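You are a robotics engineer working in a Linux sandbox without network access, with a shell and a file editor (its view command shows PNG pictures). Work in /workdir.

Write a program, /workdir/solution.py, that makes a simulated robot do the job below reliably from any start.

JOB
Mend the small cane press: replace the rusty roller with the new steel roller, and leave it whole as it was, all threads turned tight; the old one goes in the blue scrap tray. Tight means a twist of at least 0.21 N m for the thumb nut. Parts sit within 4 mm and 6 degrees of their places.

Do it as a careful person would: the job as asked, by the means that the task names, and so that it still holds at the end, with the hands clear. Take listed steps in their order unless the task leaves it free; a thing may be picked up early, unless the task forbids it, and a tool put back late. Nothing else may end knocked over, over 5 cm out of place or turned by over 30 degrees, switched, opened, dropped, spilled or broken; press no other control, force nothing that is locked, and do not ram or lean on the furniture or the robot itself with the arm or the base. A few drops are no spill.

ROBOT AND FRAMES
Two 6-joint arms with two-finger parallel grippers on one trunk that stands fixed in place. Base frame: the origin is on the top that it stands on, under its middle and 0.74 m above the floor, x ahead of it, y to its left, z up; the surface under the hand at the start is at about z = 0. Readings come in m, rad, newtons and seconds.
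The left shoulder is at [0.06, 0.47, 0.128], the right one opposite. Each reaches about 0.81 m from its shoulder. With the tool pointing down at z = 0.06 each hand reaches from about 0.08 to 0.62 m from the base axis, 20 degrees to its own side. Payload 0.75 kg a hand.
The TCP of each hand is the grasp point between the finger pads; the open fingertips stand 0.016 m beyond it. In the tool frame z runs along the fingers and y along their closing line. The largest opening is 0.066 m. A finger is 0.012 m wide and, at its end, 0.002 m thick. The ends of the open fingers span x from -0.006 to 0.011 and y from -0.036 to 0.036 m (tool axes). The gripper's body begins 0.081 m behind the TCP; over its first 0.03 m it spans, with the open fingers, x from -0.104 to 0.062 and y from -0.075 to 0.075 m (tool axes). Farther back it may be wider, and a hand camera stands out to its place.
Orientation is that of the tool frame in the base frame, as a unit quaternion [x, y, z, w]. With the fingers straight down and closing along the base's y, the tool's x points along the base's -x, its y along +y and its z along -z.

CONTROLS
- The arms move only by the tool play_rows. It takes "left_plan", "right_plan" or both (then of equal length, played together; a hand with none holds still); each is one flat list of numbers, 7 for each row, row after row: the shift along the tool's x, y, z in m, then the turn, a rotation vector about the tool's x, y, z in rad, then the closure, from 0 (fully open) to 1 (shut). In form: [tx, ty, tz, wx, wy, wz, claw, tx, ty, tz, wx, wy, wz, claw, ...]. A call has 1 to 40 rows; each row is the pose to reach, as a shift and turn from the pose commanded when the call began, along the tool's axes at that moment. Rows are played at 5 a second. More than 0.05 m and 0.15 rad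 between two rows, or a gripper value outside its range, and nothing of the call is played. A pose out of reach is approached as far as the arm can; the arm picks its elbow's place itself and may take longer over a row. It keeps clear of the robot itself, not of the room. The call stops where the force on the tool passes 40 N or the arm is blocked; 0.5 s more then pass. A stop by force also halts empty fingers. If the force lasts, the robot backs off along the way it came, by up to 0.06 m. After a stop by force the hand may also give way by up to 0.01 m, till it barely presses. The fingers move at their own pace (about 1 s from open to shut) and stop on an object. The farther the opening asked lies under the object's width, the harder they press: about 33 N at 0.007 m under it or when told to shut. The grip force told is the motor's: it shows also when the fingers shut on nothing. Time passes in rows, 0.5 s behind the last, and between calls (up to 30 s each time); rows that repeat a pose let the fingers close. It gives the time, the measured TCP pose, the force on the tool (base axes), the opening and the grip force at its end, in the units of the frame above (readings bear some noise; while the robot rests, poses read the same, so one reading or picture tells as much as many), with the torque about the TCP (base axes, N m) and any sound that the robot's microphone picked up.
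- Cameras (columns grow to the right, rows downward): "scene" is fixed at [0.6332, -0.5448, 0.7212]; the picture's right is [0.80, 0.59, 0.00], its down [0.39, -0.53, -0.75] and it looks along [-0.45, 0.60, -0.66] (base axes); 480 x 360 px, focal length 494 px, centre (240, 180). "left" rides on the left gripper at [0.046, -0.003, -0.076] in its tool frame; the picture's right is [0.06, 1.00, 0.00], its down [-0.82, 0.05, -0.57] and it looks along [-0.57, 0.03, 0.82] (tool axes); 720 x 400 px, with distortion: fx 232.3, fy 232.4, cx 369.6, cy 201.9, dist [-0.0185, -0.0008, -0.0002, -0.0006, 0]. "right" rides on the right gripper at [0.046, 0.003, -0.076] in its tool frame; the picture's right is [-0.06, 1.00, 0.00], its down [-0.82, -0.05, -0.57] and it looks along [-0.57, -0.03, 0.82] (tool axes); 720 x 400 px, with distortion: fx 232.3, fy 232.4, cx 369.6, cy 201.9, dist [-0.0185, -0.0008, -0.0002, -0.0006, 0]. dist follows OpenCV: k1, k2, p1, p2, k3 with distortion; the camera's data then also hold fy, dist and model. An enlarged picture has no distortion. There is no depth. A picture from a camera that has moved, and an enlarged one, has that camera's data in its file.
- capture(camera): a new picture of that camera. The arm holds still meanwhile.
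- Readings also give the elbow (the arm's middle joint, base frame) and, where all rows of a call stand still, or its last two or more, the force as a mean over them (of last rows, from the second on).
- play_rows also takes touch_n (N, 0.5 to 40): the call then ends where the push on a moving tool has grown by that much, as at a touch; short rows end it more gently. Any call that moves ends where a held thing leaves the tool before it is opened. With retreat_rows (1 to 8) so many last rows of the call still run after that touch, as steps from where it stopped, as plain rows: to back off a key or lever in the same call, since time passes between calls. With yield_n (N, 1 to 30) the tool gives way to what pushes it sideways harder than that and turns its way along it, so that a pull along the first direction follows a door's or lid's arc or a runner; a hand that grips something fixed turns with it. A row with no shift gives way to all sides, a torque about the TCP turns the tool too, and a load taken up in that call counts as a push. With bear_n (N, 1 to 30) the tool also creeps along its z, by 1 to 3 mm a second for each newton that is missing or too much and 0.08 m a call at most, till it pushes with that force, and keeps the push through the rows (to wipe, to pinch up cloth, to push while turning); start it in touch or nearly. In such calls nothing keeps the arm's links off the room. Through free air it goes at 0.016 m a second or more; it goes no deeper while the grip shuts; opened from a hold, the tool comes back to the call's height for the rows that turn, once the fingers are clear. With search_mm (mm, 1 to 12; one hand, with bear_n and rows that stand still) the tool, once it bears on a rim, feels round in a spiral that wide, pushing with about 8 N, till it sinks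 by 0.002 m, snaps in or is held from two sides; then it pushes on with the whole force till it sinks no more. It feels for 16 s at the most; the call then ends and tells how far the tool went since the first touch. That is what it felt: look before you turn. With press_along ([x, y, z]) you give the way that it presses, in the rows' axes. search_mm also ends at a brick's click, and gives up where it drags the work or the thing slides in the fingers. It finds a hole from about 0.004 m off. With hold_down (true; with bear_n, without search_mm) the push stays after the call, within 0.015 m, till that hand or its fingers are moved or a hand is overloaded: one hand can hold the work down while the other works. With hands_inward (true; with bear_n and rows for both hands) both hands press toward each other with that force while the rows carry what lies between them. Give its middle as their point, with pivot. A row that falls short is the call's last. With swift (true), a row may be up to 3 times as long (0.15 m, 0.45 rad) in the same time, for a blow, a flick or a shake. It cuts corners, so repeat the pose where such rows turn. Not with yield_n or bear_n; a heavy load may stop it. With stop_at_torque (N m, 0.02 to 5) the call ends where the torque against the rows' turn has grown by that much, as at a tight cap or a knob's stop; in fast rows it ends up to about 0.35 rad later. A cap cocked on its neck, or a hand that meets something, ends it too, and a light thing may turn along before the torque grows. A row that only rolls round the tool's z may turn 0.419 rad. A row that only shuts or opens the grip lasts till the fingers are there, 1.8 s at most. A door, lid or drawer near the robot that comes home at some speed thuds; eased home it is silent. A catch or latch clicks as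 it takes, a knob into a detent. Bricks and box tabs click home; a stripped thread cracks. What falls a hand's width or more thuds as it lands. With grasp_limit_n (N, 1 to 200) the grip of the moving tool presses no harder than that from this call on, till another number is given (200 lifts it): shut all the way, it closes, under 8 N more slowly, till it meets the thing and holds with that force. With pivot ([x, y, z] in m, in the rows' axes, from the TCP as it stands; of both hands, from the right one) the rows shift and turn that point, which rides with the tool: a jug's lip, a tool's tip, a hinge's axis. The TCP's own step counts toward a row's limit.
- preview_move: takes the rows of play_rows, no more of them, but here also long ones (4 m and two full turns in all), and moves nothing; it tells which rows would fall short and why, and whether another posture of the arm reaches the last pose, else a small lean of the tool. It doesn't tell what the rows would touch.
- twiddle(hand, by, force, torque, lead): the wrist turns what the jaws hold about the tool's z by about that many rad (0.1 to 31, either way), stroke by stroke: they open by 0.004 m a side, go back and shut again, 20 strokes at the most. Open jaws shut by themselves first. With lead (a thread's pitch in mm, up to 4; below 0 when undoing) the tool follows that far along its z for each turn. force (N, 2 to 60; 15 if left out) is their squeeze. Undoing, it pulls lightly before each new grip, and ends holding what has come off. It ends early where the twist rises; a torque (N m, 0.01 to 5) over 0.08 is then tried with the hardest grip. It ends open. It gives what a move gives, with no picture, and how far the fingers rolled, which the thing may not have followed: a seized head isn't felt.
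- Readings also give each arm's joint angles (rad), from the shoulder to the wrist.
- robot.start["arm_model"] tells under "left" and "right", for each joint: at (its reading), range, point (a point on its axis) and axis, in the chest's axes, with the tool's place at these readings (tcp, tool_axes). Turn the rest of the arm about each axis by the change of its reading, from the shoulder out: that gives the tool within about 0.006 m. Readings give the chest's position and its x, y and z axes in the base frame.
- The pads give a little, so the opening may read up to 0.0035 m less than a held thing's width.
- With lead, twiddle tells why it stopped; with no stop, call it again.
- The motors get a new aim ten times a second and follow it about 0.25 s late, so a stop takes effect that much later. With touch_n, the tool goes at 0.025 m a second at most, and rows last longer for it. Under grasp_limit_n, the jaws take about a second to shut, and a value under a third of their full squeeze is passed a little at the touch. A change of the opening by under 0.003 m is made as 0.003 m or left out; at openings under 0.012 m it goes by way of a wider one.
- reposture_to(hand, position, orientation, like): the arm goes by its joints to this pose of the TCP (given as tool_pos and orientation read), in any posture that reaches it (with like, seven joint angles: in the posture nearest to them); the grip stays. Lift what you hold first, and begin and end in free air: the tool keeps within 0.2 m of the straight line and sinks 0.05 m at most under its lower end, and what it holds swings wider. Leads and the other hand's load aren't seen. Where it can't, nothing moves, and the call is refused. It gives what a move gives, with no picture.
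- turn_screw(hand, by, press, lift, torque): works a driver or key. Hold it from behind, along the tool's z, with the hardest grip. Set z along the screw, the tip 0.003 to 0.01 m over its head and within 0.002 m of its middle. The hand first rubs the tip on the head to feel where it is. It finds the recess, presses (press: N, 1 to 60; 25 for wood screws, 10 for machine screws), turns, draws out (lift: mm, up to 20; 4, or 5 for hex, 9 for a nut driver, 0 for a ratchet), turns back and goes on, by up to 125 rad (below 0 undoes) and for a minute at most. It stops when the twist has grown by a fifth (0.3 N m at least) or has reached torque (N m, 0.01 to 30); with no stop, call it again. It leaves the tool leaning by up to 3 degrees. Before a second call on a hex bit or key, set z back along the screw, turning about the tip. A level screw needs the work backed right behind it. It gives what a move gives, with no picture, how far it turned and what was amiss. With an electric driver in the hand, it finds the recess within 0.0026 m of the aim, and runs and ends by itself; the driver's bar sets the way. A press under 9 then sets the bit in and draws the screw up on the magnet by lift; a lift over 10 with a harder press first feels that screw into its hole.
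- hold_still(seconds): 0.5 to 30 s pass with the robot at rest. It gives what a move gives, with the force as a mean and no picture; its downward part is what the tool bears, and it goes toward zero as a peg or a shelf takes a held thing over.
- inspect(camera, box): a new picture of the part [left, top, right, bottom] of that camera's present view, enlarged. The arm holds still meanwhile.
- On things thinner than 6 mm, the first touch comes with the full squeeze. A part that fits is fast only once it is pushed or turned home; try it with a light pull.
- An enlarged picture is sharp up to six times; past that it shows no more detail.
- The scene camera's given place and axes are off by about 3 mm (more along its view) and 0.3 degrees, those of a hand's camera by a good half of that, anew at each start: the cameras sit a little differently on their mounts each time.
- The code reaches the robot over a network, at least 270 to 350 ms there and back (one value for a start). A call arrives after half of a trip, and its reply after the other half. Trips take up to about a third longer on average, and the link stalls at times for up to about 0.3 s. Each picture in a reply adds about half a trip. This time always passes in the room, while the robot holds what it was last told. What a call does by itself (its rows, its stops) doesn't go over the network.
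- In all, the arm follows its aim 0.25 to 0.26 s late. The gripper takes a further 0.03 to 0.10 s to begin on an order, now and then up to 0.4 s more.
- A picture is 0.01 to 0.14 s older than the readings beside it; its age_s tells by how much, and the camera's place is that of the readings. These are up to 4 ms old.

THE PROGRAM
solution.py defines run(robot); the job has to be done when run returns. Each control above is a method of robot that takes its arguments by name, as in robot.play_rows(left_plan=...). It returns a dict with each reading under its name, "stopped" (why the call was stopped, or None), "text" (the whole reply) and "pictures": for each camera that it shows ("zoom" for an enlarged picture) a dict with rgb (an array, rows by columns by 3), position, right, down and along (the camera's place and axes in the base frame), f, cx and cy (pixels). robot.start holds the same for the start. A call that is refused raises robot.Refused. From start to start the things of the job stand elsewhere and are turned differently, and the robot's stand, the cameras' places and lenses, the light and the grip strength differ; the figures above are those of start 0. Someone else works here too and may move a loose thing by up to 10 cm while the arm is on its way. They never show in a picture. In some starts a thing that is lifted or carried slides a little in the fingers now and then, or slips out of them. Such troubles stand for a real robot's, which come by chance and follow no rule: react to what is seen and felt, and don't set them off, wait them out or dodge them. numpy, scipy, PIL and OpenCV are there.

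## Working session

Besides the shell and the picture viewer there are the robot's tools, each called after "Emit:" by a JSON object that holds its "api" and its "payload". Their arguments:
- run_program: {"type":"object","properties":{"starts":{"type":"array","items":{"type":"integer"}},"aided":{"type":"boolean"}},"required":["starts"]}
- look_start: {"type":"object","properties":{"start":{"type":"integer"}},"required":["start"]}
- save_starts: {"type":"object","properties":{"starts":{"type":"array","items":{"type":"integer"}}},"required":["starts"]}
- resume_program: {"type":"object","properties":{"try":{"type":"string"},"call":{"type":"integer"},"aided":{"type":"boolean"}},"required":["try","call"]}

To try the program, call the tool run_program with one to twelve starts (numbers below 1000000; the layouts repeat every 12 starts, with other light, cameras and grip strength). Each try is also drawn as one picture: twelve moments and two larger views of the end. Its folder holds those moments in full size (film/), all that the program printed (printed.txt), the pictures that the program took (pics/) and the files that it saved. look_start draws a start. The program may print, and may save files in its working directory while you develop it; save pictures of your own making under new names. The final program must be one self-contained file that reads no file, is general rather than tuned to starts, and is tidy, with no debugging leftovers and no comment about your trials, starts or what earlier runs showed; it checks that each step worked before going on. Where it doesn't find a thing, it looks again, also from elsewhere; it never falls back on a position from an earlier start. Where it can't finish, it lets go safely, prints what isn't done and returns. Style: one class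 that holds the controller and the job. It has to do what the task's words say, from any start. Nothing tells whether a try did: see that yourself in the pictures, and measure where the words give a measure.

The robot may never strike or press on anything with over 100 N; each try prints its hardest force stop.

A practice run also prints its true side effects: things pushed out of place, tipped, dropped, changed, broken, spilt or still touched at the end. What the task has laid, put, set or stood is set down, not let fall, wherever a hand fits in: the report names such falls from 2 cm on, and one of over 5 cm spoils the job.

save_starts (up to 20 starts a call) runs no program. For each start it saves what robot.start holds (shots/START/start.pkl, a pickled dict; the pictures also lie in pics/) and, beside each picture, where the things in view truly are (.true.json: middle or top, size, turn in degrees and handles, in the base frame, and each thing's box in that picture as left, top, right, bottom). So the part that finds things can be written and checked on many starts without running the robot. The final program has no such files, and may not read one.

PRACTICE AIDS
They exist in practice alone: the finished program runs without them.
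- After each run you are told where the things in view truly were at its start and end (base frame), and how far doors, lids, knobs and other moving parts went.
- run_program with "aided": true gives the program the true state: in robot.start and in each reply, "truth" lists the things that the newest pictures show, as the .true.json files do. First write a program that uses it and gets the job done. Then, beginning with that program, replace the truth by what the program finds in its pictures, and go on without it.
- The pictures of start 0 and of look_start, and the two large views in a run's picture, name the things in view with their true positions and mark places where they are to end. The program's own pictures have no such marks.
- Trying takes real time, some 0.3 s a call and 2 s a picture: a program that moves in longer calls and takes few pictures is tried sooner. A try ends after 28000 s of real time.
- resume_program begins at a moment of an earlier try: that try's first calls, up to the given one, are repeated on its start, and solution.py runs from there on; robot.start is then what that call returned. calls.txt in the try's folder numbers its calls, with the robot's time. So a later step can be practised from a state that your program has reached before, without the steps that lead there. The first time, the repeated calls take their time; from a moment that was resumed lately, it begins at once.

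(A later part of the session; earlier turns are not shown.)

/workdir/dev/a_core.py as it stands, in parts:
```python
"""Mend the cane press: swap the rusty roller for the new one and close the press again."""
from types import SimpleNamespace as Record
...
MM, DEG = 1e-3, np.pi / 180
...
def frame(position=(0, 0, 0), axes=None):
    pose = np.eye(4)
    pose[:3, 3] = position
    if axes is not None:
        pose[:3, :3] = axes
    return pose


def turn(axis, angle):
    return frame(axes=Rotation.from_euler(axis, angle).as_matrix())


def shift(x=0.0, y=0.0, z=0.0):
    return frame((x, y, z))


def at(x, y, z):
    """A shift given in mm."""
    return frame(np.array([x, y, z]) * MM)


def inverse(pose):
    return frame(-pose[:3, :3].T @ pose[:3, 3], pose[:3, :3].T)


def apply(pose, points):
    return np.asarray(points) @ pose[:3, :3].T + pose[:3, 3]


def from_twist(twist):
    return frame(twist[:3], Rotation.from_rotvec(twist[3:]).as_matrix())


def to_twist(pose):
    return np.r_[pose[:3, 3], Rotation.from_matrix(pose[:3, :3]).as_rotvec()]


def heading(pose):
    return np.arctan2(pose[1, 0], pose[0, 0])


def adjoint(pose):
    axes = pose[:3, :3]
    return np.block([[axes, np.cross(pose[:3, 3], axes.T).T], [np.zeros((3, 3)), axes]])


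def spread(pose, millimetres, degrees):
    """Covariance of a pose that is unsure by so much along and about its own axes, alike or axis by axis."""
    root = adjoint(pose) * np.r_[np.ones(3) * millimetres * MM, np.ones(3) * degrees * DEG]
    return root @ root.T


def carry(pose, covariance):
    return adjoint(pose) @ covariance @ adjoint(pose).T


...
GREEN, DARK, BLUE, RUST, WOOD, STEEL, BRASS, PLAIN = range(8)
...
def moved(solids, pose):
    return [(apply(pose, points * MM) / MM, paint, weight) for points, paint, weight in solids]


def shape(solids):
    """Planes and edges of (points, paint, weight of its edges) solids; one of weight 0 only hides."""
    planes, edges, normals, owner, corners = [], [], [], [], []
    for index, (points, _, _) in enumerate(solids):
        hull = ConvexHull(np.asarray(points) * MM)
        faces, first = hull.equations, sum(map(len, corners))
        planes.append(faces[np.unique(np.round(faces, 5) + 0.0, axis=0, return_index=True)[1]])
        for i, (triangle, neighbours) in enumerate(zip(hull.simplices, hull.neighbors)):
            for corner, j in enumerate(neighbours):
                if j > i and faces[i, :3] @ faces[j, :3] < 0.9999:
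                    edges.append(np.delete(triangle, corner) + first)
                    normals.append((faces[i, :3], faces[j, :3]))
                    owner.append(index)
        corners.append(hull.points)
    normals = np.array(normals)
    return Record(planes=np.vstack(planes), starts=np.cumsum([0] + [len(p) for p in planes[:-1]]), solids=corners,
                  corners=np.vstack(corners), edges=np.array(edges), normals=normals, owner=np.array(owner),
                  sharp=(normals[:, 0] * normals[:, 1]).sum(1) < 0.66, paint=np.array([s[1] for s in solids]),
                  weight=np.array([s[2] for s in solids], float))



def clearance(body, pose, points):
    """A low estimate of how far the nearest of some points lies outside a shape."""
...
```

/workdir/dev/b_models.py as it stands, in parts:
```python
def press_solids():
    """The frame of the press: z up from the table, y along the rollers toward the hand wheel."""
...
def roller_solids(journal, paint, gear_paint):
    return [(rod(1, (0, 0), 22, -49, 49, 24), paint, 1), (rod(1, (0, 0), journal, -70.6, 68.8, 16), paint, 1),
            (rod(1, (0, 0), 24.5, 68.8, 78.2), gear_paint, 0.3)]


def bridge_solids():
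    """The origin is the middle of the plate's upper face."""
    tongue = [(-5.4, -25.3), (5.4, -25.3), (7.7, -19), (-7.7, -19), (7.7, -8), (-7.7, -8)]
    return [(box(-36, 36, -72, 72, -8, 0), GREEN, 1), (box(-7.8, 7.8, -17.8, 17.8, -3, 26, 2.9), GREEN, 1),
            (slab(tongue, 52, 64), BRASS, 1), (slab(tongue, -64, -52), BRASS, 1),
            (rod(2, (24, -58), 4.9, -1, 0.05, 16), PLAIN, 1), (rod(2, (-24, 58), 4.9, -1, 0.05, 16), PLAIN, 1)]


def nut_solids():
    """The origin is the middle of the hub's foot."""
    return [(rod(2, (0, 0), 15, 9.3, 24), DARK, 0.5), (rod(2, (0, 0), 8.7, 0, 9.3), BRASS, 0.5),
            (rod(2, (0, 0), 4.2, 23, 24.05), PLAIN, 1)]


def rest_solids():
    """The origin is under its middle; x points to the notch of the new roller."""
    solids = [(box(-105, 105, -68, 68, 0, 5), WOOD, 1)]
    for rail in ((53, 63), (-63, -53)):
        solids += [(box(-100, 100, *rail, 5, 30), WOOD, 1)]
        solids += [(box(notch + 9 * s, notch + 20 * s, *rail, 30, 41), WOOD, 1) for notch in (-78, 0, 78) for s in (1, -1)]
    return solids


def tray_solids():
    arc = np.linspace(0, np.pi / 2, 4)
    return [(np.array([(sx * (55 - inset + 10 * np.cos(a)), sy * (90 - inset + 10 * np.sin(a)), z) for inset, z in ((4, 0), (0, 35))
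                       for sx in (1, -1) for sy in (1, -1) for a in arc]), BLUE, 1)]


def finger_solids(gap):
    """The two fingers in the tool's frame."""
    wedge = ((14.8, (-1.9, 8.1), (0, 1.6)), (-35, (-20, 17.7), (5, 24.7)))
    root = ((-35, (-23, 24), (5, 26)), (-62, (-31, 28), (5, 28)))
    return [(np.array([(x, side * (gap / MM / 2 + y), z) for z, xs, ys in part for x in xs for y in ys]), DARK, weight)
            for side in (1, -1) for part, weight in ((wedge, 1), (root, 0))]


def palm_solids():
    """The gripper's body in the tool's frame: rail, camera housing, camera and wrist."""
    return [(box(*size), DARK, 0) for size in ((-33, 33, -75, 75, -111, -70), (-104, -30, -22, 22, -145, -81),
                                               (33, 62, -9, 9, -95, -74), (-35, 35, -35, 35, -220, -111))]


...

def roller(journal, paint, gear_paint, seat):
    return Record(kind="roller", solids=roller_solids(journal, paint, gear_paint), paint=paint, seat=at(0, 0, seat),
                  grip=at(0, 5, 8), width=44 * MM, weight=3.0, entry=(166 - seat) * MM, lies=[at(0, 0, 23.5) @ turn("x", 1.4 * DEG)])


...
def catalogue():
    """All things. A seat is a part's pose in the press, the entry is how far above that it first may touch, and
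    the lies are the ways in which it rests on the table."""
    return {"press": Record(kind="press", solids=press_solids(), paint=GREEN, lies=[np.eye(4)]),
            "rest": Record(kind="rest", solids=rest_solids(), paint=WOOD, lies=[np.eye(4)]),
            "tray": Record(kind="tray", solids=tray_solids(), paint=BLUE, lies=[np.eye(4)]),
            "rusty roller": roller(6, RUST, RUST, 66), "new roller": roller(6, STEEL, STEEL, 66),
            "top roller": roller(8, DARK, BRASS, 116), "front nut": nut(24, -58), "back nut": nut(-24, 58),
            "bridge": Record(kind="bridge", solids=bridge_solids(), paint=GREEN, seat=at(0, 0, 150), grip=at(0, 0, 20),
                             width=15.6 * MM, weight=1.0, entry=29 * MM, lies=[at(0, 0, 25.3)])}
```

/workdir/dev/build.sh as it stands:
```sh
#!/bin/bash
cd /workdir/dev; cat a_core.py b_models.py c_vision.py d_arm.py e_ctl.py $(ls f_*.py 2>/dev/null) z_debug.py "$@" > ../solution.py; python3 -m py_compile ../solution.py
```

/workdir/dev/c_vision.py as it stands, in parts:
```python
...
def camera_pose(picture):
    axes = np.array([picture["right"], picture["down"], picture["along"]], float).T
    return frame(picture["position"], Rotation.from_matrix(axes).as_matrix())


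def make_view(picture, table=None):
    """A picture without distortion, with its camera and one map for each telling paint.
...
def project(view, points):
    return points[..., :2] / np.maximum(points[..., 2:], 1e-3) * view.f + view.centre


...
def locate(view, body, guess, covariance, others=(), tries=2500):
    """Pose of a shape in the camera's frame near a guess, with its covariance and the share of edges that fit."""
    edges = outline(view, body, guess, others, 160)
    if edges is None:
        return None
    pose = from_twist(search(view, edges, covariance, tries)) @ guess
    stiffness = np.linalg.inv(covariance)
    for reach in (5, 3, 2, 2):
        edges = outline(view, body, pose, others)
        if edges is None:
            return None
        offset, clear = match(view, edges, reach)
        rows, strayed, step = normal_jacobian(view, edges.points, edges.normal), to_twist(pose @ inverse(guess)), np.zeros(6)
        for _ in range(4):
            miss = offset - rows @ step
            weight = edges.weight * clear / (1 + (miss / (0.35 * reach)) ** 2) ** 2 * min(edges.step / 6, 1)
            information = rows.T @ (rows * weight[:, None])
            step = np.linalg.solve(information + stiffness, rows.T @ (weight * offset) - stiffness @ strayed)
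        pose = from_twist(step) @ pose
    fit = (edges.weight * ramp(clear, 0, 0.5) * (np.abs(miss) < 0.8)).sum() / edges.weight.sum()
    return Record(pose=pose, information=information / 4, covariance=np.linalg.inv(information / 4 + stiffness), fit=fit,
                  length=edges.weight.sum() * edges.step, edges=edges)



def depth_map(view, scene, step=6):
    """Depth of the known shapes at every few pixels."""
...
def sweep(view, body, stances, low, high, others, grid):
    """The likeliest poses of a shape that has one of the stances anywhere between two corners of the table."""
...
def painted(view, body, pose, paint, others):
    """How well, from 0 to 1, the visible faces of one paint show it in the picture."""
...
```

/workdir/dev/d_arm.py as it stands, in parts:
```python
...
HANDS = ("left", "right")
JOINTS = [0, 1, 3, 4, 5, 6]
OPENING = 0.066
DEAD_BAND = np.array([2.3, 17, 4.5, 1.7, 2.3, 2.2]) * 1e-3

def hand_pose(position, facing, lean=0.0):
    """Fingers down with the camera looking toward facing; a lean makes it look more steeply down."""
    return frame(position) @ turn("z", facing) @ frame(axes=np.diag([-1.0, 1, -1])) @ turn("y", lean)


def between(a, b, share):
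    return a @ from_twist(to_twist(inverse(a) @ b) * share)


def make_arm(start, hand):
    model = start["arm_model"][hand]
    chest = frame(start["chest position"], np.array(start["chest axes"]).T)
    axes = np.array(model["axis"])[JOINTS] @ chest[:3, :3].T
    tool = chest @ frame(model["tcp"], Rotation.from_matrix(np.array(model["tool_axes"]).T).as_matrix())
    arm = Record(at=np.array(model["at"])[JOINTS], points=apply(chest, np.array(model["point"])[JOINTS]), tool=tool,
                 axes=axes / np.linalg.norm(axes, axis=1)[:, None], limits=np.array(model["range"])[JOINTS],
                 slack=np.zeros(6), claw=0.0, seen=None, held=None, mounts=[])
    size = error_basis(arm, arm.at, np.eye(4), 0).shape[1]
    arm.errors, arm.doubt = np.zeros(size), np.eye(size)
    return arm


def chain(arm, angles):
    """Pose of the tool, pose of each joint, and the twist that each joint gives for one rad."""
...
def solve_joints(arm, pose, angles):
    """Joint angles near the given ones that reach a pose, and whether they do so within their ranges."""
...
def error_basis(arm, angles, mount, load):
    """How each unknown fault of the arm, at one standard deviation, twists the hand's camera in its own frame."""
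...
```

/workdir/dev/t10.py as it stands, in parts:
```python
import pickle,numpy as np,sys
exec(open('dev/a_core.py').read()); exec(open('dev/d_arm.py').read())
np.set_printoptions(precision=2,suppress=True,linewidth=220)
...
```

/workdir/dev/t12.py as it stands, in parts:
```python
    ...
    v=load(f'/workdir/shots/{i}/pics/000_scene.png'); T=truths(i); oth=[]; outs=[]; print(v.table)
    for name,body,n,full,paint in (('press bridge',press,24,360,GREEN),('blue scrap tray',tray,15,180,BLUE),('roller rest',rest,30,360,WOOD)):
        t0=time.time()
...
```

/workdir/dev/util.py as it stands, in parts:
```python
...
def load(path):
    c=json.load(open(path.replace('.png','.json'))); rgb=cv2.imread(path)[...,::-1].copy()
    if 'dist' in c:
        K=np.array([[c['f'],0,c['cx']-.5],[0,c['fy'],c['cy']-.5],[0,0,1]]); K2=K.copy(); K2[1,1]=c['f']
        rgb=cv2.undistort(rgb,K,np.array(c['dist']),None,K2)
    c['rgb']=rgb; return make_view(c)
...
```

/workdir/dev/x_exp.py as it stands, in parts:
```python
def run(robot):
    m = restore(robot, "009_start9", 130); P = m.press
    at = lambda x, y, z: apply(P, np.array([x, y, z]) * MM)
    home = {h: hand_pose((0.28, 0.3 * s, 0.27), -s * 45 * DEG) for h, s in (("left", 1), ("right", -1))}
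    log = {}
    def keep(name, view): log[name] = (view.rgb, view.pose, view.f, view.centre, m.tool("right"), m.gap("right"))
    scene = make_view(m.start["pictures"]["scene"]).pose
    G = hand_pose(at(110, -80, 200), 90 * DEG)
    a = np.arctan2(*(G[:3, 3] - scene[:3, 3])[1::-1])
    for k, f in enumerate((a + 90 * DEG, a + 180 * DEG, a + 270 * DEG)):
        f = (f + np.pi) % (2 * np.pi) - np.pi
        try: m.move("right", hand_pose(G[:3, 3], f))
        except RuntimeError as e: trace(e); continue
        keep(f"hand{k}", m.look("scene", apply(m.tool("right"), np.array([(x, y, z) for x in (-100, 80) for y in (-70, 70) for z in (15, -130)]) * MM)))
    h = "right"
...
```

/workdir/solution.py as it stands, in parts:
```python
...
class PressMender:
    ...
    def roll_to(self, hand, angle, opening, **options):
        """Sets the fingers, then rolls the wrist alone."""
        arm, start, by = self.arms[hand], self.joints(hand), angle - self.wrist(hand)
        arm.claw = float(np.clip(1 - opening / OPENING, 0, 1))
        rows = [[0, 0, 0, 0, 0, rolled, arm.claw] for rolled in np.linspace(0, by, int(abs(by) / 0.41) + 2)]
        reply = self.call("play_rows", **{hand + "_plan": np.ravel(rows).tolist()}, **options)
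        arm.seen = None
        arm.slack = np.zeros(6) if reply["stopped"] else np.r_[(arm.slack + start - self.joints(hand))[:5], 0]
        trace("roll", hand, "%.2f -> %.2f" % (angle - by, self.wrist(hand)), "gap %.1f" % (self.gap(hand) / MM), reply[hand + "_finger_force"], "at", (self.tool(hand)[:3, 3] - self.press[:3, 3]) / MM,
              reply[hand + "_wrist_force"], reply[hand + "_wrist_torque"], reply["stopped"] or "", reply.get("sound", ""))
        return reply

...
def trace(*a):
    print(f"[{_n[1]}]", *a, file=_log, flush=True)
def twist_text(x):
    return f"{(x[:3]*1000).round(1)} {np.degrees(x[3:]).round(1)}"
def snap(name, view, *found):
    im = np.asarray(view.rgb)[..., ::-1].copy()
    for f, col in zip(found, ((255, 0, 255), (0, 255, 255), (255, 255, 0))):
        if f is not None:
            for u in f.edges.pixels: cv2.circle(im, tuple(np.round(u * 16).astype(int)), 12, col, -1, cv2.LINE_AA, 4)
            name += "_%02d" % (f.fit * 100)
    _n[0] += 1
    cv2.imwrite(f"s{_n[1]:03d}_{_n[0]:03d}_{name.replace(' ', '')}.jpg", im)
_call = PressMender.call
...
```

```bash
cd /workdir; cat runs/009_start9/printed.txt | tail -30; cat runs/010_start9/trace.txt | cut -c1-200 | head -50; python3 - <<'E'
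import pickle
r=pickle.load(open('/workdir/runs/010_start9/r169.pkl','rb'))
for k,v in r.items(): print(k, str(v)[:600])
E
```

```text
[131] play right 10 miss [ 0.9  2.7 11.1] [ 1.1  0.9 -0.3] q [ 1. 26. -1.  7. -2. -4.] F [-7.9, -10.5, -4.6] 
[133] play right 15 miss [-0.1  1.2  0.5] [-0.2  0.2  0.4] q [ 2.  2. -2.  2.  4.  8.] F [8.6, 11.9, 3.4] 
[135] play right 15 miss [-0.1  0.  -0.4] [-0.2 -0.2 -0.2] q [-1.  4. -7.  2.  9. -4.] F [5.8, 7.0, 1.3] 
[137] play right 12 miss [ 0.1 -0.   0.1] [ 0.2  0.1 -0.1] q [ 2. -1.  1. -4. -1. -1.] F [5.8, 12.4, 3.3] 
[138] press right fit 0.86 len 1233 surprise at tool [-0.1 -0.  -0.3] [-0.1  0.   0. ]
[140] play right 3 miss [-0.   1.2  0. ] [0.1 0.2 0.3] q [ 4.  0. -0. -4.  2.  9.] F [-4.2, -13.1, -5.2] 
[141] press right fit 0.87 len 739 surprise at tool [-0.  -0.2 -0.2] [ 0.1 -0.   0. ]
[142] play right 2 miss [-0.4 -1.5 -1.5] [ 0.1  0.3 -0.1] q [ -1.   6. -15.  -3.  12.  -3.] F [4.7, 14.5, 4.9] 
[143] play right 1 miss [-0.9 -1.6 -0.3] [ 0.2 -0.1 -0.1] q [-2.  3. -5. -2. -1. -3.] F [5.7, 12.9, 5.6] 
[144] play right 1 miss [ 0.1 -0.8  3.5] [ 0.1  0.3 -0.1] q [-1.  4.  6. -3. -6. -1.] F [6.3, 14.2, 3.4] 
[145] play right 1 miss [ 1.  -0.5  2.4] [-0.   0.3 -0.1] q [-1.  1.  6. -2. -1. -3.] F [0.4, -2.7, -5.6] 
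[146] play right 1 miss [ 0.6 -0.4  1.8] [ 0.1  0.3 -0.2] q [-0.  1.  4. -3. -1. -4.] F [0.4, -0.9, -6.3] 
[147] play right 3 miss [-1.3 -1.3  2.3] [ 0.2  0.2 -0.1] q [-0.  8. -5. -4. -1. -2.] F [0.3, 0.7, 3.7] 
[148] play right 1 miss [-0.3 -1.   3.6] [ 0.1  0.6 -0.1] q [ 0. 10. -4. -5.  3. -2.] F [4.0, 12.5, 0.6] 
[149] play right 1 miss [ 0.9 -0.5  3.4] [-0.   0.7 -0.1] q [-0.  7.  1. -4.  3. -2.] F [5.8, 15.8, 4.1] 
[150] play right 1 miss [ 1.1 -0.4  3.2] [-0.   0.7 -0.1] q [ 0.  6.  2. -4.  3. -2.] F [3.8, 11.0, 0.4] 
[151] play right 1 miss [ 1.2 -0.2  2.2] [ 0.2  0.5 -0.1] q [ 1.  2.  4. -6.  1.  1.] F [2.0, 3.7, -2.7] 
[152] play right 1 miss [ 1.  -0.2  1.5] [ 0.1  0.3 -0.1] q [ 0.  0.  5. -3. -1. -2.] F [0.6, 4.4, -2.9] 
[153] gap 0.0156
[153] checkpoint 
[154] play right 10 miss [1.6 0.8 1.4] [-0.1  0.4  0. ] q [ 1. -2.  8. -1.  1.  1.] F [-5.0, -14.4, -9.4] 
[154] gap 0.0156
[156] [([0.219, -0.052, 0.209], 90.0, 0)]
[157] play right 5 miss [ 0.6 -1.9  2.3] [-0.2  0.  -0.1] q [-5.  2.  4.  3. -4. -5.] F [-12.9, -18.1, -13.3] 
[158] press not found (np.float64(0.4479690438092556), np.float64(1425.6000000000004))
[159] play right 6 miss [-2.6 -0.9 -2. ] [-0.1 -0.3  0. ] q [ -0.   5. -16.   4.   7.  -1.] F [1.6, 2.7, 2.4] 
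[160] play right 6 miss [-0.1  1.3 -2.9] [-0.1 -0.1  0.1] q [ 1. -7.  2.  2.  4.  2.] F [1.9, 3.2, 10.4] 
[162] play right 3 miss [3.  2.  6.4] [-0.3  0.3  0. ] q [ -0.  -5.  30.   1. -18.  -0.] F [-1.2, -1.1, -6.3] 
[163] [([0.344, -0.048, 0.026], 90.0, 0)]
[164] play right 5 miss [-0.   0.2 -4.9] [ 0.4 -0.4  0. ] q [  1.  -1. -16.  -2.   8.   1.] F [-11.4, -17.8, -10.2] 
[165] play right 5 miss [-3.6 -0.3 -1.9] [0.1 0.1 0.2] q [  4.  13. -24.  -3.  12.   7.] F [6.4, 13.1, 5.1] 
[166] press right fit 0.76 len 1750 surprise at tool [0.1 0.1 0.5] [ 0.  -0.1  0. ]
[168] play right 3 miss [ 2.9 -0.5  1.8] [ 0.1 -0.2  0.1] q [ -2. -17.  34.  -1. -20.  -1.] F [-4.9, -16.5, -7.0] 
[169] press right fit 0.64 len 1527 surprise at tool [ 0.7  0.6 -1. ] [ 0.2  0.1 -0.1]
[171] play right 12 miss [ 0.  -1.3 -0.9] [-0.1 -0.   0.2] q [  1.   7. -14.  -0.   9.   3.] F [8.5, 15.4, 6.3] 
[172] press right fit 0.74 len 1644 surprise at tool [-0.1  0.3  0.5] [ 0.1  0.  -0. ]
stopped None
text 1.73 times; it has an f, cx and cy of its own
time_s 328.0
left_tool_pos [0.2765, 0.3025, 0.2783]
left_orientation [0.384, 0.923, -0.018, 0.013]
left_wrist_force [0.3, -0.7, 0.8]
left_wrist_torque [0.01, 0.03, 0.02]
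left_finger_gap 0.0497
left_finger_force 0.1
left_joint angles [0.637, -0.291, 0.0, 1.71, 0.028, 1.691, -0.148]
left_elbow [0.0359, 0.4871, 0.4322]
right_tool_pos [0.2234, -0.0156, 0.2125]
right_orientation [-0.694, 0.72, -0.018, -0.004]
right_wrist_force [-4.9, -16.5, -7.0]
right_wrist_torque [0.24, -0.05, 0.02]
right_finger_gap 0.0355
right_finger_force 0.1
right_joint angles [1.237, 0.478, 0.0, 0.941, -0.031, 1.745, -0.302]
right_elbow [0.1219, -0.2902, 0.3669]
chest position [0.0001, 0.0001, 0.128]
chest axes [[1.0, 0.0, 0.0], [0.0, 1.0, 0.0], [0.0, 0.0, 1.0]]
truth [{'name': 'new steel roller', 'centre': [0.222, -0.238, 0.036], 'size': [0.149, 0.047, 0.047], 'yaw': 83.0, 'tilt': 0, 'foot_top_z': [0.013, 0.06]}, {'name': 'dark top roller', 'centre': [0.22, -0.047, 0.116], 'size': [0.149, 0.047, 0.047], 'yaw': 90.0, 'tilt': 0, 'foot_top_z': [0.092, 0.139]}, {'name': 'press bridge', 'centre': [0.344, -0.048, 0.026], 'size': [0.144, 0.072, 0.052], 'yaw': 90.0, 'tilt': 0, 'foot_top_z': [0.0, 0.052]}, {'name': 'thumb nut', 'centre': [0.338, -0.15, 0.012], 'size': [0.031, 0.031, 0.024], 'yaw': 99.0, 'tilt': 0, 'foot_top_z': [0.0, 0.024]}, {'name': 'thumb nut', 
arm_model {'left': {'at': [0.00262, -0.33563, 0.00017, 1.58581, -0.00192, 1.90084, -0.00227], 'range': [[-3.05433, 3.05433], [-1.81514, 1.22173], [0.0, 0.0], [0.03491, 3.10669], [-3.05433, 3.05433], [-1.8326, 2.19911], [-3.05433, 3.05433]], 'point': [[0.06, 0.47, -0.048], [0.06, 0.47, 0.0], [0.06, 0.47, 0.0], [0.0174, 0.4701, 0.3029], [0.2072, 0.4696, 0.3659], [0.3021, 0.4694, 0.3975], [0.3012, 0.4696, 0.2927]], 'axis': [[0.0, 0.0, -1.0], [0.0026, 1.0, 0.0], [0.0, 0.0, 0.0], [0.0026, 1.0, 0.0], [-0.949, 0.0024, -0.3152], [0.002, 1.0, 0.0018], [0.0094, -0.0018, 1.0]], 'slides': [False, False, False, Fals
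left joints allow a turn about the tool's z of [2.793, -3.142]
2.89 times; it has an f, cx and cy of its own 
right joints allow a turn about the tool's z of [3.316, -2.618]
1.64 times; it has an f, cx and cy of its own 
1.57 times; it has an f, cx and cy of its own 
1.61 times; it has an f, cx and cy of its own 
1.49 times; it has an f, cx and cy of its own 
1.33 times; it has an f, cx and cy of its own 
1.60 times; it has an f, cx and cy of its own 
left_mean force [1.43, -1.05, 0.04]
right_mean force [2.55, 3.83, 0.63]
6.00 times; it has an f, cx and cy of its own 
1.87 times; it has an f, cx and cy of its own 
2.70 times; it has an f, cx and cy of its own 
1.53 times; it has an f, cx and cy of its own 
1.45 times; it has an f, cx and cy of its own 
1.48 times; it has an f, cx and cy of its own 
1.27 times; it has an f, cx and cy of its own 
1.88 times; it has an f, cx and cy of its own 
1.58 times; it has an f, cx and cy of its own 
3.04 times; it has an f, cx and cy of its own 
3.13 times; it has an f, cx and cy of its own 
2.90 times; it has an f, cx and cy of its own 
1.55 times; it has an f, cx and cy of its own 
1.03 times; it has an f, cx and cy of its own 
3.49 times; it has an f, cx and cy of its own 
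1.66 times; it has an f, cx and cy of its own 
1.51 times; it has an f, cx and cy of its own 
4.62 times; it has an f, cx and cy of its own 
1.73 times; it has an f, cx and cy of its own 
```

```bash
cd /workdir/dev; cp e_ctl.py old/e_ctl_v1.py 2>/dev/null
python3 - <<'E'
s=open('b_models.py').read()
i=s.index('def roller(journal')
s=s[:i]+'''def fixture(solids, paint, symmetry):
    return Record(solids=solids, paint=paint, symmetry=symmetry, lies=[np.eye(4)], base="table", pose=None)


def roller(journal, paint, gear_paint, height):
    return Record(solids=roller_solids(journal, paint, gear_paint), paint=paint, symmetry=1, base="press", pose=at(0, 0, height),
                  seat=at(0, 0, height), grip=at(0, 3, 8), width=44 * MM, weight=3.0, entry=(166 - height) * MM,
                  lies=[at(0, 0, 23.5) @ turn("x", 1.4 * DEG)])


def nut(x, y):
    return Record(solids=nut_solids(), paint=DARK, symmetry=12, base="press", pose=at(x, y, 150), seat=at(x, y, 150),
                  grip=at(0, 0, 25), width=30 * MM, weight=0.3, entry=21 * MM, lies=[np.eye(4)])


def catalogue():
    """All things, each with the base that it is on and its pose there. A seat is a part's pose in the press, the entry
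    is how far above that it first may touch, and the lies are the ways in which it rests on the table."""
    things = {"press": fixture(press_solids(), GREEN, 1), "tray": fixture(tray_solids(), BLUE, 2), "rest": fixture(rest_solids(), WOOD, 1),
              "rusty roller": roller(6, RUST, RUST, 66), "new roller": roller(6, STEEL, STEEL, 66),
              "top roller": roller(8, DARK, BRASS, 116), "front nut": nut(24, -58), "back nut": nut(-24, 58),
              "bridge": Record(solids=bridge_solids(), paint=GREEN, symmetry=2, base="press", pose=at(0, 0, 150), seat=at(0, 0, 150),
                               grip=at(0, 0, 20), width=15.6 * MM, weight=1.0, entry=29 * MM, lies=[at(0, 0, 25.3)])}
    things["new roller"].base, things["new roller"].pose = "rest", at(78, 0, 36)
    for thing in things.values():
        thing.shape = shape(thing.solids)
    return things
'''
open('b_models.py','w').write(s)
s=open('a_core.py').read()
s=s.replace('''weight=np.array([s[2] for s in solids], float))



def clearance''','''weight=np.array([s[2] for s in solids], float))


def clearance''').rstrip()+"\n\n"
open('a_core.py','w').write(s)
s=open('c_vision.py').read()
s=s.replace("edges=edges)\n\n\n\ndef depth_map","edges=edges)\n\n\ndef depth_map").rstrip()+"\n\n"
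open('c_vision.py','w').write(s)
s=open('d_arm.py').read()
s=s.replace("seen=None, held=None, mounts=[])","seen=None, mounts=[])")
s=s.replace('''OPENING = 0.066
''','''OPENING, CRUISE, ROLL = 0.066, 0.235, 2.85
''')
s=s.replace('''def between(a, b, share):''','''def facing_of(pose):
    return np.arctan2(-pose[1, 0], -pose[0, 0])


def wrap(angle):
    return (angle + np.pi) % (2 * np.pi) - np.pi


def at_height(pose, height):
    return shift(z=height - pose[2, 3]) @ pose


def between(a, b, share):''').rstrip()+"\n\n"
open('d_arm.py','w').write(s)
E
cat > e_ctl.py <<'E'

# ---------------------------------------------------------------- the controller and the job

class Setback(Exception):
    """A step has not worked out this time."""


class PressMender:
    def __init__(self, robot):
        self.robot, self.start, self.reading = robot, robot.start, robot.start
        self.arms = {hand: make_arm(robot.start, hand) for hand in HANDS}
        self.things, self.palm = catalogue(), shape(palm_solids())
        self.tints = {camera: make_view(picture).table for camera, picture in robot.start["pictures"].items()}
        self.scene_camera = camera_pose(robot.start["pictures"]["scene"])
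        for hand, arm in self.arms.items():
            arm.mounts.append(to_twist(inverse(self.read_tool(hand)) @ camera_pose(robot.start["pictures"][hand])))
            arm.to_tool = inverse(self.mount(hand))

    # ------------------------------------------------------------ readings and where the hands truly are

    def call(self, control, **arguments):
        try:
            self.reading = {**self.reading, **getattr(self.robot, control)(**arguments)}
        except self.robot.Refused as refusal:
            raise Setback(f"{control} was refused: {refusal}") from refusal
        return self.reading

    def read_tool(self, hand):
        return frame(self.reading[hand + "_tool_pos"], Rotation.from_quat(self.reading[hand + "_orientation"]).as_matrix())

    def gap(self, hand):
        return self.reading[hand + "_finger_gap"]

    def mount(self, hand):
        return from_twist(np.mean(self.arms[hand].mounts, 0))

    def read_camera(self, hand):
        """A picture taken since the last move tells the pose more finely than the joints do."""
        arm = self.arms[hand]
        return self.read_tool(hand) @ self.mount(hand) if arm.seen is None else arm.seen

    def joints(self, hand):
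        angles = np.array(self.reading[hand + "_joint angles"])[JOINTS]
        return solve_joints(self.arms[hand], self.read_camera(hand) @ inverse(self.mount(hand)), angles)[0]

    def basis(self, hand, angles):
        load = sum(thing.weight for thing in self.things.values() if thing.base == hand)
        return error_basis(self.arms[hand], angles, self.mount(hand), load)

    def camera(self, hand):
        return self.read_camera(hand) @ from_twist(self.basis(hand, self.joints(hand)) @ self.arms[hand].errors)

    def camera_doubt(self, hand):
        basis = self.basis(hand, self.joints(hand))
        return basis @ self.arms[hand].doubt @ basis.T + spread(np.eye(4), 0.4, 0.1)

    def tool(self, hand):
        return self.camera(hand) @ self.arms[hand].to_tool

    def wrist(self, hand):
        """How far the last joint has rolled about the tool's z."""
        arm = self.arms[hand]
        return self.joints(hand)[-1] * np.sign(arm.axes[-1] @ arm.tool[:3, 2])

    def bearing(self, hand, pose):
        """The way from the shoulder to a place, which is where the hand faces there with its wrist unrolled."""
        return np.arctan2(*(pose[:3, 3] - self.arms[hand].points[0])[1::-1])

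    def aim(self, hand, pose, angles):
        """Joint angles at which the tool truly has a pose, and whether it is within reach."""
        arm, mount = self.arms[hand], self.mount(hand)
        for _ in range(2):
            error = from_twist(self.basis(hand, angles) @ arm.errors)
            angles, reached = solve_joints(arm, pose @ inverse(mount @ error @ arm.to_tool), angles)
        return angles, reached

    def reaches(self, hand, pose):
        arm, bearing = self.arms[hand], self.bearing(hand, pose)
        waist, wrist = bearing * arm.axes[0, 2], wrap(bearing - facing_of(pose)) * np.sign(arm.axes[-1] @ arm.tool[:3, 2])
        return self.aim(hand, pose, np.r_[waist, arm.at[1:5], wrist])[1]

    # ------------------------------------------------------------ where the things are

    def place(self, name):
        """Pose of a thing or of a hand's tool; None for a thing that is not found."""
        if name == "table" or name in HANDS:
            return self.tool(name) if name in HANDS else np.eye(4)
        thing = self.things[name]
        base = self.place(thing.base)
        return None if base is None or thing.pose is None else base @ thing.pose

    def note(self, name, base, place):
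        self.things[name].base, self.things[name].pose = base, inverse(self.place(base)) @ place

    def riders(self, base):
        return [name for name, thing in self.things.items() if thing.base == base]

    def body(self, name):
        """A thing's shape together with all that sits in it."""
        solids = [solid for rider in self.riders(name) for solid in moved(self.things[rider].solids, self.things[rider].pose)]
        return shape(self.things[name].solids + solids) if solids else self.things[name].shape

    def surroundings(self, *left_out):
        """Shapes and poses of all known things but some and what sits in these."""
        known = [(thing.shape, self.place(name)) for name, thing in self.things.items()
                 if name not in left_out and thing.base not in left_out]
        return [(body, place) for body, place in known if place is not None]

    # ------------------------------------------------------------ moving

    def send(self, hand, commands, touching=False, **options):
        """Plays joint angles as rows, and keeps account of how far the command then leads each joint."""
        arm, start = self.arms[hand], self.joints(hand)
        origin = inverse(chain(arm, start + arm.slack)[0])
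        rows = [[*to_twist(origin @ chain(arm, angles)[0]), arm.claw] for angles in commands]
        reply = self.call("play_rows", **{hand + "_plan": np.ravel(rows).tolist()}, **options)
        arm.seen = None
        ended = self.joints(hand)
        arm.slack = commands[-1] - ended
        if reply["stopped"] or "out of reach" in reply["text"]:
            arm.slack = np.zeros(6)
        elif not touching:
            trust = np.interp(np.abs(ended - start), (0.002, 0.004, 0.05), (0, 0.4, 1))
            usual = np.sign(commands[-1] - commands[-min(len(commands), 6)] + (ended - start) * 0.01) * DEAD_BAND
            arm.slack += trust * (usual - arm.slack)
        return reply

    def play(self, hand, poses, hold=1, **options):
        """Takes the tool through true poses, leading each joint by its dead band the way that it goes."""
        arm, commands = self.arms[hand], []
        angles = turning = self.joints(hand)
        slack = np.clip(arm.slack, -DEAD_BAND - 0.004, DEAD_BAND + 0.004)
        for pose in poses:
            angles, reached = self.aim(hand, pose, angles)
            if not reached:
                raise Setback(f"the {hand} hand cannot reach {pose[:3, 3].round(3)}")
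            going = np.abs(angles - turning) > 0.0012
            slack = np.where(going, np.sign(angles - turning) * DEAD_BAND, slack)
            turning = np.where(going, angles, turning)
            commands.append(angles + slack)
        reply = self.send(hand, commands + commands[-1:] * hold, **options)
        trace_play(self, hand, poses, angles, reply)
        return reply

    def move(self, hand, pose, pace=0.03, hold=1, **options):
        """A straight move of pace metres a row at most."""
        while True:
            start = self.tool(hand)
            twist = to_twist(inverse(start) @ pose)
            count = int(np.ceil(max(np.linalg.norm(twist[:3]) / pace, np.linalg.norm(twist[3:]) / min(4 * pace, 0.11), 1)))
            shares = np.arange(1, min(count, 40 - hold) + 1) / count
            reply = self.play(hand, [between(start, pose, share) for share in shares], hold, **options)
            if reply["stopped"]:
                raise Setback(f"the {hand} hand was stopped: {reply['stopped']}")
            if shares[-1] == 1:
                return

    def rise(self, hand, height=CRUISE):
        tool = self.tool(hand)
        if tool[2, 3] < height - 0.012:
            self.move(hand, at_height(tool, height), 0.015)

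    def travel(self, hand, pose):
        """Goes over everything to a high pose, turning the way that keeps the wrist within its range."""
        self.rise(hand)
        start = self.tool(hand)
        facing = self.bearing(hand, start) - self.wrist(hand)
        by = self.bearing(hand, pose) - wrap(self.bearing(hand, pose) - facing_of(pose)) - facing
        if abs(by) > 2.8:
            self.move(hand, hand_pose((start[:3, 3] + pose[:3, 3]) / 2, facing + by / 2))
        self.move(hand, pose)

    def settle(self, hand, pose, within=0.001, tries=5):
        """Corrects the tool's pose in free air till the friction of the joints leaves it close; height counts least."""
        for _ in range(tries):
            miss = to_twist(inverse(pose) @ self.tool(hand))
            if np.linalg.norm(miss * (1, 1, 0.25, 0.03, 0.03, 0.06)) < within:
                break
            self.move(hand, pose, 0.01, hold=2)

    def lower(self, hand, pose, beyond=0.0, step=0.007):
        """Lets the tool down to a pose, or beyond, in steps that press but lightly; returns how high above it ended."""
        height = self.tool(hand)[2, 3] - pose[2, 3]
        while height > 0.0015 - beyond:
            self.move(hand, shift(z=max(height - step, -beyond - 0.001)) @ pose, 0.004, touching=True)
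            before, height = height, self.tool(hand)[2, 3] - pose[2, 3]
            if before - height < 0.0012:
                break
        return height

    def relax(self, hand):
        """Takes the push off the arm where it stands."""
        self.send(hand, [self.joints(hand)] * 2, touching=True)

    def set_fingers(self, hand, opening, **options):
        arm = self.arms[hand]
        arm.claw = float(np.clip(1 - opening / OPENING, 0, 1))
        self.send(hand, [self.joints(hand) + arm.slack] * 2, touching=True, **options)

    def roll_to(self, hand, angle, opening, pace=0.41, **options):
        """Sets the fingers, then rolls the wrist alone, as far as one call goes."""
        arm, start, by = self.arms[hand], self.joints(hand), angle - self.wrist(hand)
        arm.claw = float(np.clip(1 - opening / OPENING, 0, 1))
        rows = [[0, 0, 0, 0, 0, rolled, arm.claw] for rolled in np.linspace(0, by, int(abs(by) / pace) + 2)[:40]]
        reply = self.call("play_rows", **{hand + "_plan": np.ravel(rows).tolist()}, **options)
        arm.seen = None
        arm.slack = np.zeros(6) if reply["stopped"] else np.r_[(arm.slack + start - self.joints(hand))[:5], 0]
        trace_roll(self, hand, angle - by, reply)
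        return reply

    # ------------------------------------------------------------ looking

    def look(self, camera, points=None):
        """An enlarged picture that holds the given points, or else all of the view; its pose is where the camera truly is."""
        whole = self.start["pictures"][camera]
        size = np.array(whole["rgb"].shape[1::-1])
        pixels = np.array([(0, 0), size])
        if points is not None:
            pose = self.camera(camera) if camera in HANDS else self.scene_camera
            lens = Record(f=whole["f"], centre=np.array([whole["cx"], whole["cy"]]))
            pixels = np.clip(project(lens, apply(inverse(pose), points)), 0, size)
        half = size / 2 * np.clip(((np.ptp(pixels, axis=0) + 24) / size).max(), 1 / 6, 0.96)
        middle = np.clip((pixels.min(0) + pixels.max(0)) / 2, half, size - half)
        window = np.r_[middle - half, middle + half].round().astype(int).tolist()
        view = make_view(self.call("inspect", camera=camera, box=window)["pictures"]["zoom"], self.tints[camera])
        view.camera = camera
        if camera in HANDS:
            arm = self.arms[camera]
            if arm.seen is None:
                arm.mounts.append(to_twist(inverse(self.read_tool(camera)) @ view.pose))
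            arm.seen = view.pose
            view.pose, view.doubt = self.camera(camera), self.camera_doubt(camera)
        else:
            view.pose, view.doubt = self.scene_camera @ inverse(camera_pose(whole)) @ view.pose, spread(np.eye(4), 2.5, 0.2)
        return view

    def look_at(self, camera, name, margin=0.0):
        corners = apply(self.place(name), self.body(name).corners)
        return self.look(camera, np.vstack([corners + (x, y, 0) for x in (-margin, margin) for y in (-margin, margin)]))

    def hiding(self, view, *left_out):
        """What may stand before other things in a picture, as shapes with their poses in the camera's frame."""
        scene = self.surroundings(*left_out) + [(shape(finger_solids(self.gap(hand))), self.tool(hand)) for hand in HANDS]
        scene += [(self.palm, self.tool(hand)) for hand in HANDS if hand != view.camera]
        return [(body, inverse(view.pose) @ pose) for body, pose in scene]

    def sight(self, view, name, guesses, millimetres, degrees):
        """The best fit of a thing to a picture near some guesses, which are unsure by so much along the table's axes."""
        to_camera, body, others, fits = inverse(view.pose), self.body(name), self.hiding(view, name), []
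        for guess in guesses:
            doubt = carry(to_camera, spread(frame(guess[:3, 3]), millimetres, degrees)) + view.doubt
            found = locate(view, body, to_camera @ guess, doubt, others, 2500 if len(guesses) == 1 else 1200)
            if found:
                found.place, found.paint = view.pose @ found.pose, painted(view, body, found.pose, self.things[name].paint, others)
                fits.append(found)
        best = max(fits, key=lambda found: found.fit * (1 + found.paint), default=None)
        trace_sight(self, view, name, best, guesses)
        return best if best and best.fit > 0.45 and best.paint > 0.2 and best.length > 100 else None

    def scan(self, view, name, low, high):
        """Seeks a thing anywhere between two corners of the table."""
        thing, body = self.things[name], self.body(name)
        size = np.ptp(body.corners, axis=0).max()
        turns = np.arange(0, 2 * np.pi / thing.symmetry - 0.01, (12 if size > 0.05 else 30) * DEG)
        stances = [turn("z", angle) @ lie for lie in thing.lies for angle in turns]
        guesses = sweep(view, body, stances, low, high, self.hiding(view, name), min(0.011, size / 6))
        return self.sight(view, name, guesses, (8, 8, 1), (0.2, 0.2, 6))

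    def find_fingers(self, hand):
        """Measures where the camera sits on the hand."""
        arm, body = self.arms[hand], shape(finger_solids(self.gap(hand)))
        view = self.look(hand, apply(self.tool(hand), np.array([(x, y, z) for x, z in ((12, 20), (-12, -10)) for y in (-42, 42)]) * MM))
        found = locate(view, body, arm.to_tool, spread(np.eye(4), 1.7, 0.17))
        snap("fingers", view, found)
        if found is None or found.fit < 0.5:
            return False
        trace("fingers", hand, twist_text(to_twist(inverse(arm.to_tool) @ found.pose)), found.fit)
        arm.to_tool = found.pose
        return True

    def check_press(self, hand):
        """Learns the arm's faults from where the press appears to the hand's camera."""
        arm, view = self.arms[hand], self.look_at(hand, "press")
        guess = inverse(view.pose) @ self.place("press")
        found = locate(view, self.body("press"), guess, 2 * view.doubt + spread(np.eye(4), 0.7, 0.2), self.hiding(view, "press"))
        snap("press", view, found)
        if found is None or found.fit < 0.5 or found.length < 300:
            trace("press not found", found and (found.fit, found.length))
            return False
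        basis, surprise = self.basis(hand, self.joints(hand)), to_twist(guess @ inverse(found.pose))
        noise = found.covariance / 6 + spread(np.eye(4), 0.15, 0.04)
        gain = arm.doubt @ basis.T @ np.linalg.inv(basis @ arm.doubt @ basis.T + noise)
        arm.errors, arm.doubt = arm.errors + gain @ surprise, arm.doubt - gain @ basis @ arm.doubt
        trace("press", hand, "fit %.2f len %d" % (found.fit, found.length), "surprise at tool", twist_text(adjoint(inverse(arm.to_tool)) @ surprise))
        return True
E
cat > z_debug.py <<'E'


import pickle, os, time
np.set_printoptions(precision=2, suppress=True, linewidth=200)
_n = [0, 0]
_log = open("trace.txt", "w")
TRUE = {"new roller": "new steel roller", "top roller": "dark top roller", "rusty roller": "rusty roller", "bridge": "press bridge", "front nut": "thumb nut",
        "back nut": "thumb nut", "rest": "roller rest", "tray": "blue scrap tray"}
def trace(*a):
    print(f"[{_n[1]}]", *a, file=_log, flush=True)
def twist_text(x):
    return f"{(x[:3]*1000).round(1)} {np.degrees(x[3:]).round(1)}"
def rel(m, pose):
    P = m.place("press")
    return ((pose[:3, 3] - (0 if P is None else P[:3, 3])) / MM).round(1)
def trace_play(m, hand, poses, angles, reply):
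    trace("play", hand, len(poses), "to", rel(m, poses[-1]), "miss", twist_text(to_twist(inverse(poses[-1]) @ m.tool(hand))), "q", ((m.joints(hand) - angles) * 1e3).round(),
          "F", reply[hand + "_wrist_force"], "gap %.1f" % (m.gap(hand) / MM))
def trace_roll(m, hand, start, reply):
    trace("roll", hand, "%.2f -> %.2f" % (start, m.wrist(hand)), "gap %.1f" % (m.gap(hand) / MM), reply[hand + "_finger_force"], "at", rel(m, m.tool(hand)),
          reply[hand + "_wrist_force"], reply[hand + "_wrist_torque"])
def trace_sight(m, view, name, best, guesses):
    snap(name, view, best)
    if best is None: return trace("sight", view.camera, name, "none")
    trace("sight", view.camera, name, "fit %.2f paint %.2f len %d" % (best.fit, best.paint, best.length), "at", best.place[:3, 3] / MM, "yaw %.1f" % (heading(best.place) / DEG),
          "off", twist_text(to_twist(inverse(guesses[0]) @ best.place)) if len(guesses) == 1 else "", truth(m, name))
def snap(name, view, *found):
    im = np.asarray(view.rgb)[..., ::-1].copy()
    for f, col in zip(found, ((255, 0, 255), (0, 255, 255), (255, 255, 0))):
        if f is not None:
            for u in f.edges.pixels: cv2.circle(im, tuple(np.round(u * 16).astype(int)), 12, col, -1, cv2.LINE_AA, 4)
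            name += "_%02d" % (f.fit * 100)
    _n[0] += 1
    cv2.imwrite(f"s{_n[1]:03d}_{_n[0]:03d}_{name.replace(' ', '')}.jpg", im)
_call = PressMender.call
_seen = set()
def _counted(self, control, **k):
    _n[1] += 1
    r = _call(self, control, **k)
    extra = [l for l in r["text"].split("\n") if not l.startswith(("left_", "right_", "chest", "time_s", "left joints allow", "right joints allow")) and "it has an f" not in l and l.strip()]
    if extra or r["stopped"]: trace("   *", control, "t=%.0f" % r["time_s"], extra, r["stopped"] or "")
    if control == "inspect" and os.path.exists("/workdir/dev/KEEP"): checkpoint(self, None)
    return r
PressMender.call = _counted
def truth(self, name):
    out = [t for t in self.reading.get("truth", []) if t["name"] == TRUE.get(name, name)]
    return [(t["centre"], t["yaw"], t["tilt"]) for t in out]
def checkpoint(m, name=""):
    d = {k: v for k, v in m.__dict__.items() if k not in ("robot", "start", "palm")}
    d["reading"] = {k: v for k, v in d["reading"].items() if k != "pictures"}
    d["things"] = {n: (t.base, t.pose) for n, t in m.things.items()}
    d["start"] = {k: v for k, v in m.start.items() if k != "pictures"}
    d["start"]["pictures"] = {c: {k: (np.broadcast_to(np.uint8(0), v.shape).shape if k == "rgb" else v) for k, v in p.items()} for c, p in m.start["pictures"].items()}
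    pickle.dump((d, _n[1]), open(f"{'st' if name is None else 'ck'}{_n[1]:03d}.pkl", "wb"))
    if name is not None: trace("checkpoint", name, "t=%.0f" % m.reading["time_s"], "cpu %.0f" % time.process_time())
def restore(robot, run, n, kind="ck"):
    m = PressMender.__new__(PressMender)
    d, _n[1] = pickle.load(open(f"/workdir/runs/{run}/{kind}{n:03d}.pkl", "rb"))
    things = catalogue()
    for name, (base, pose) in d["things"].items(): things[name].base, things[name].pose = base, pose
    for p in d["start"]["pictures"].values(): p["rgb"] = np.zeros(p["rgb"], np.uint8)
    m.__dict__.update(d); m.robot, m.things, m.palm = robot, things, shape(palm_solids())
    return m
E
touch KEEP; nproc; df -h /workdir | tail -1; du -sh /workdir/runs
```

```text
2
/dev/vda        252G  1.7G   80G   3% /
265M	/workdir/runs
```

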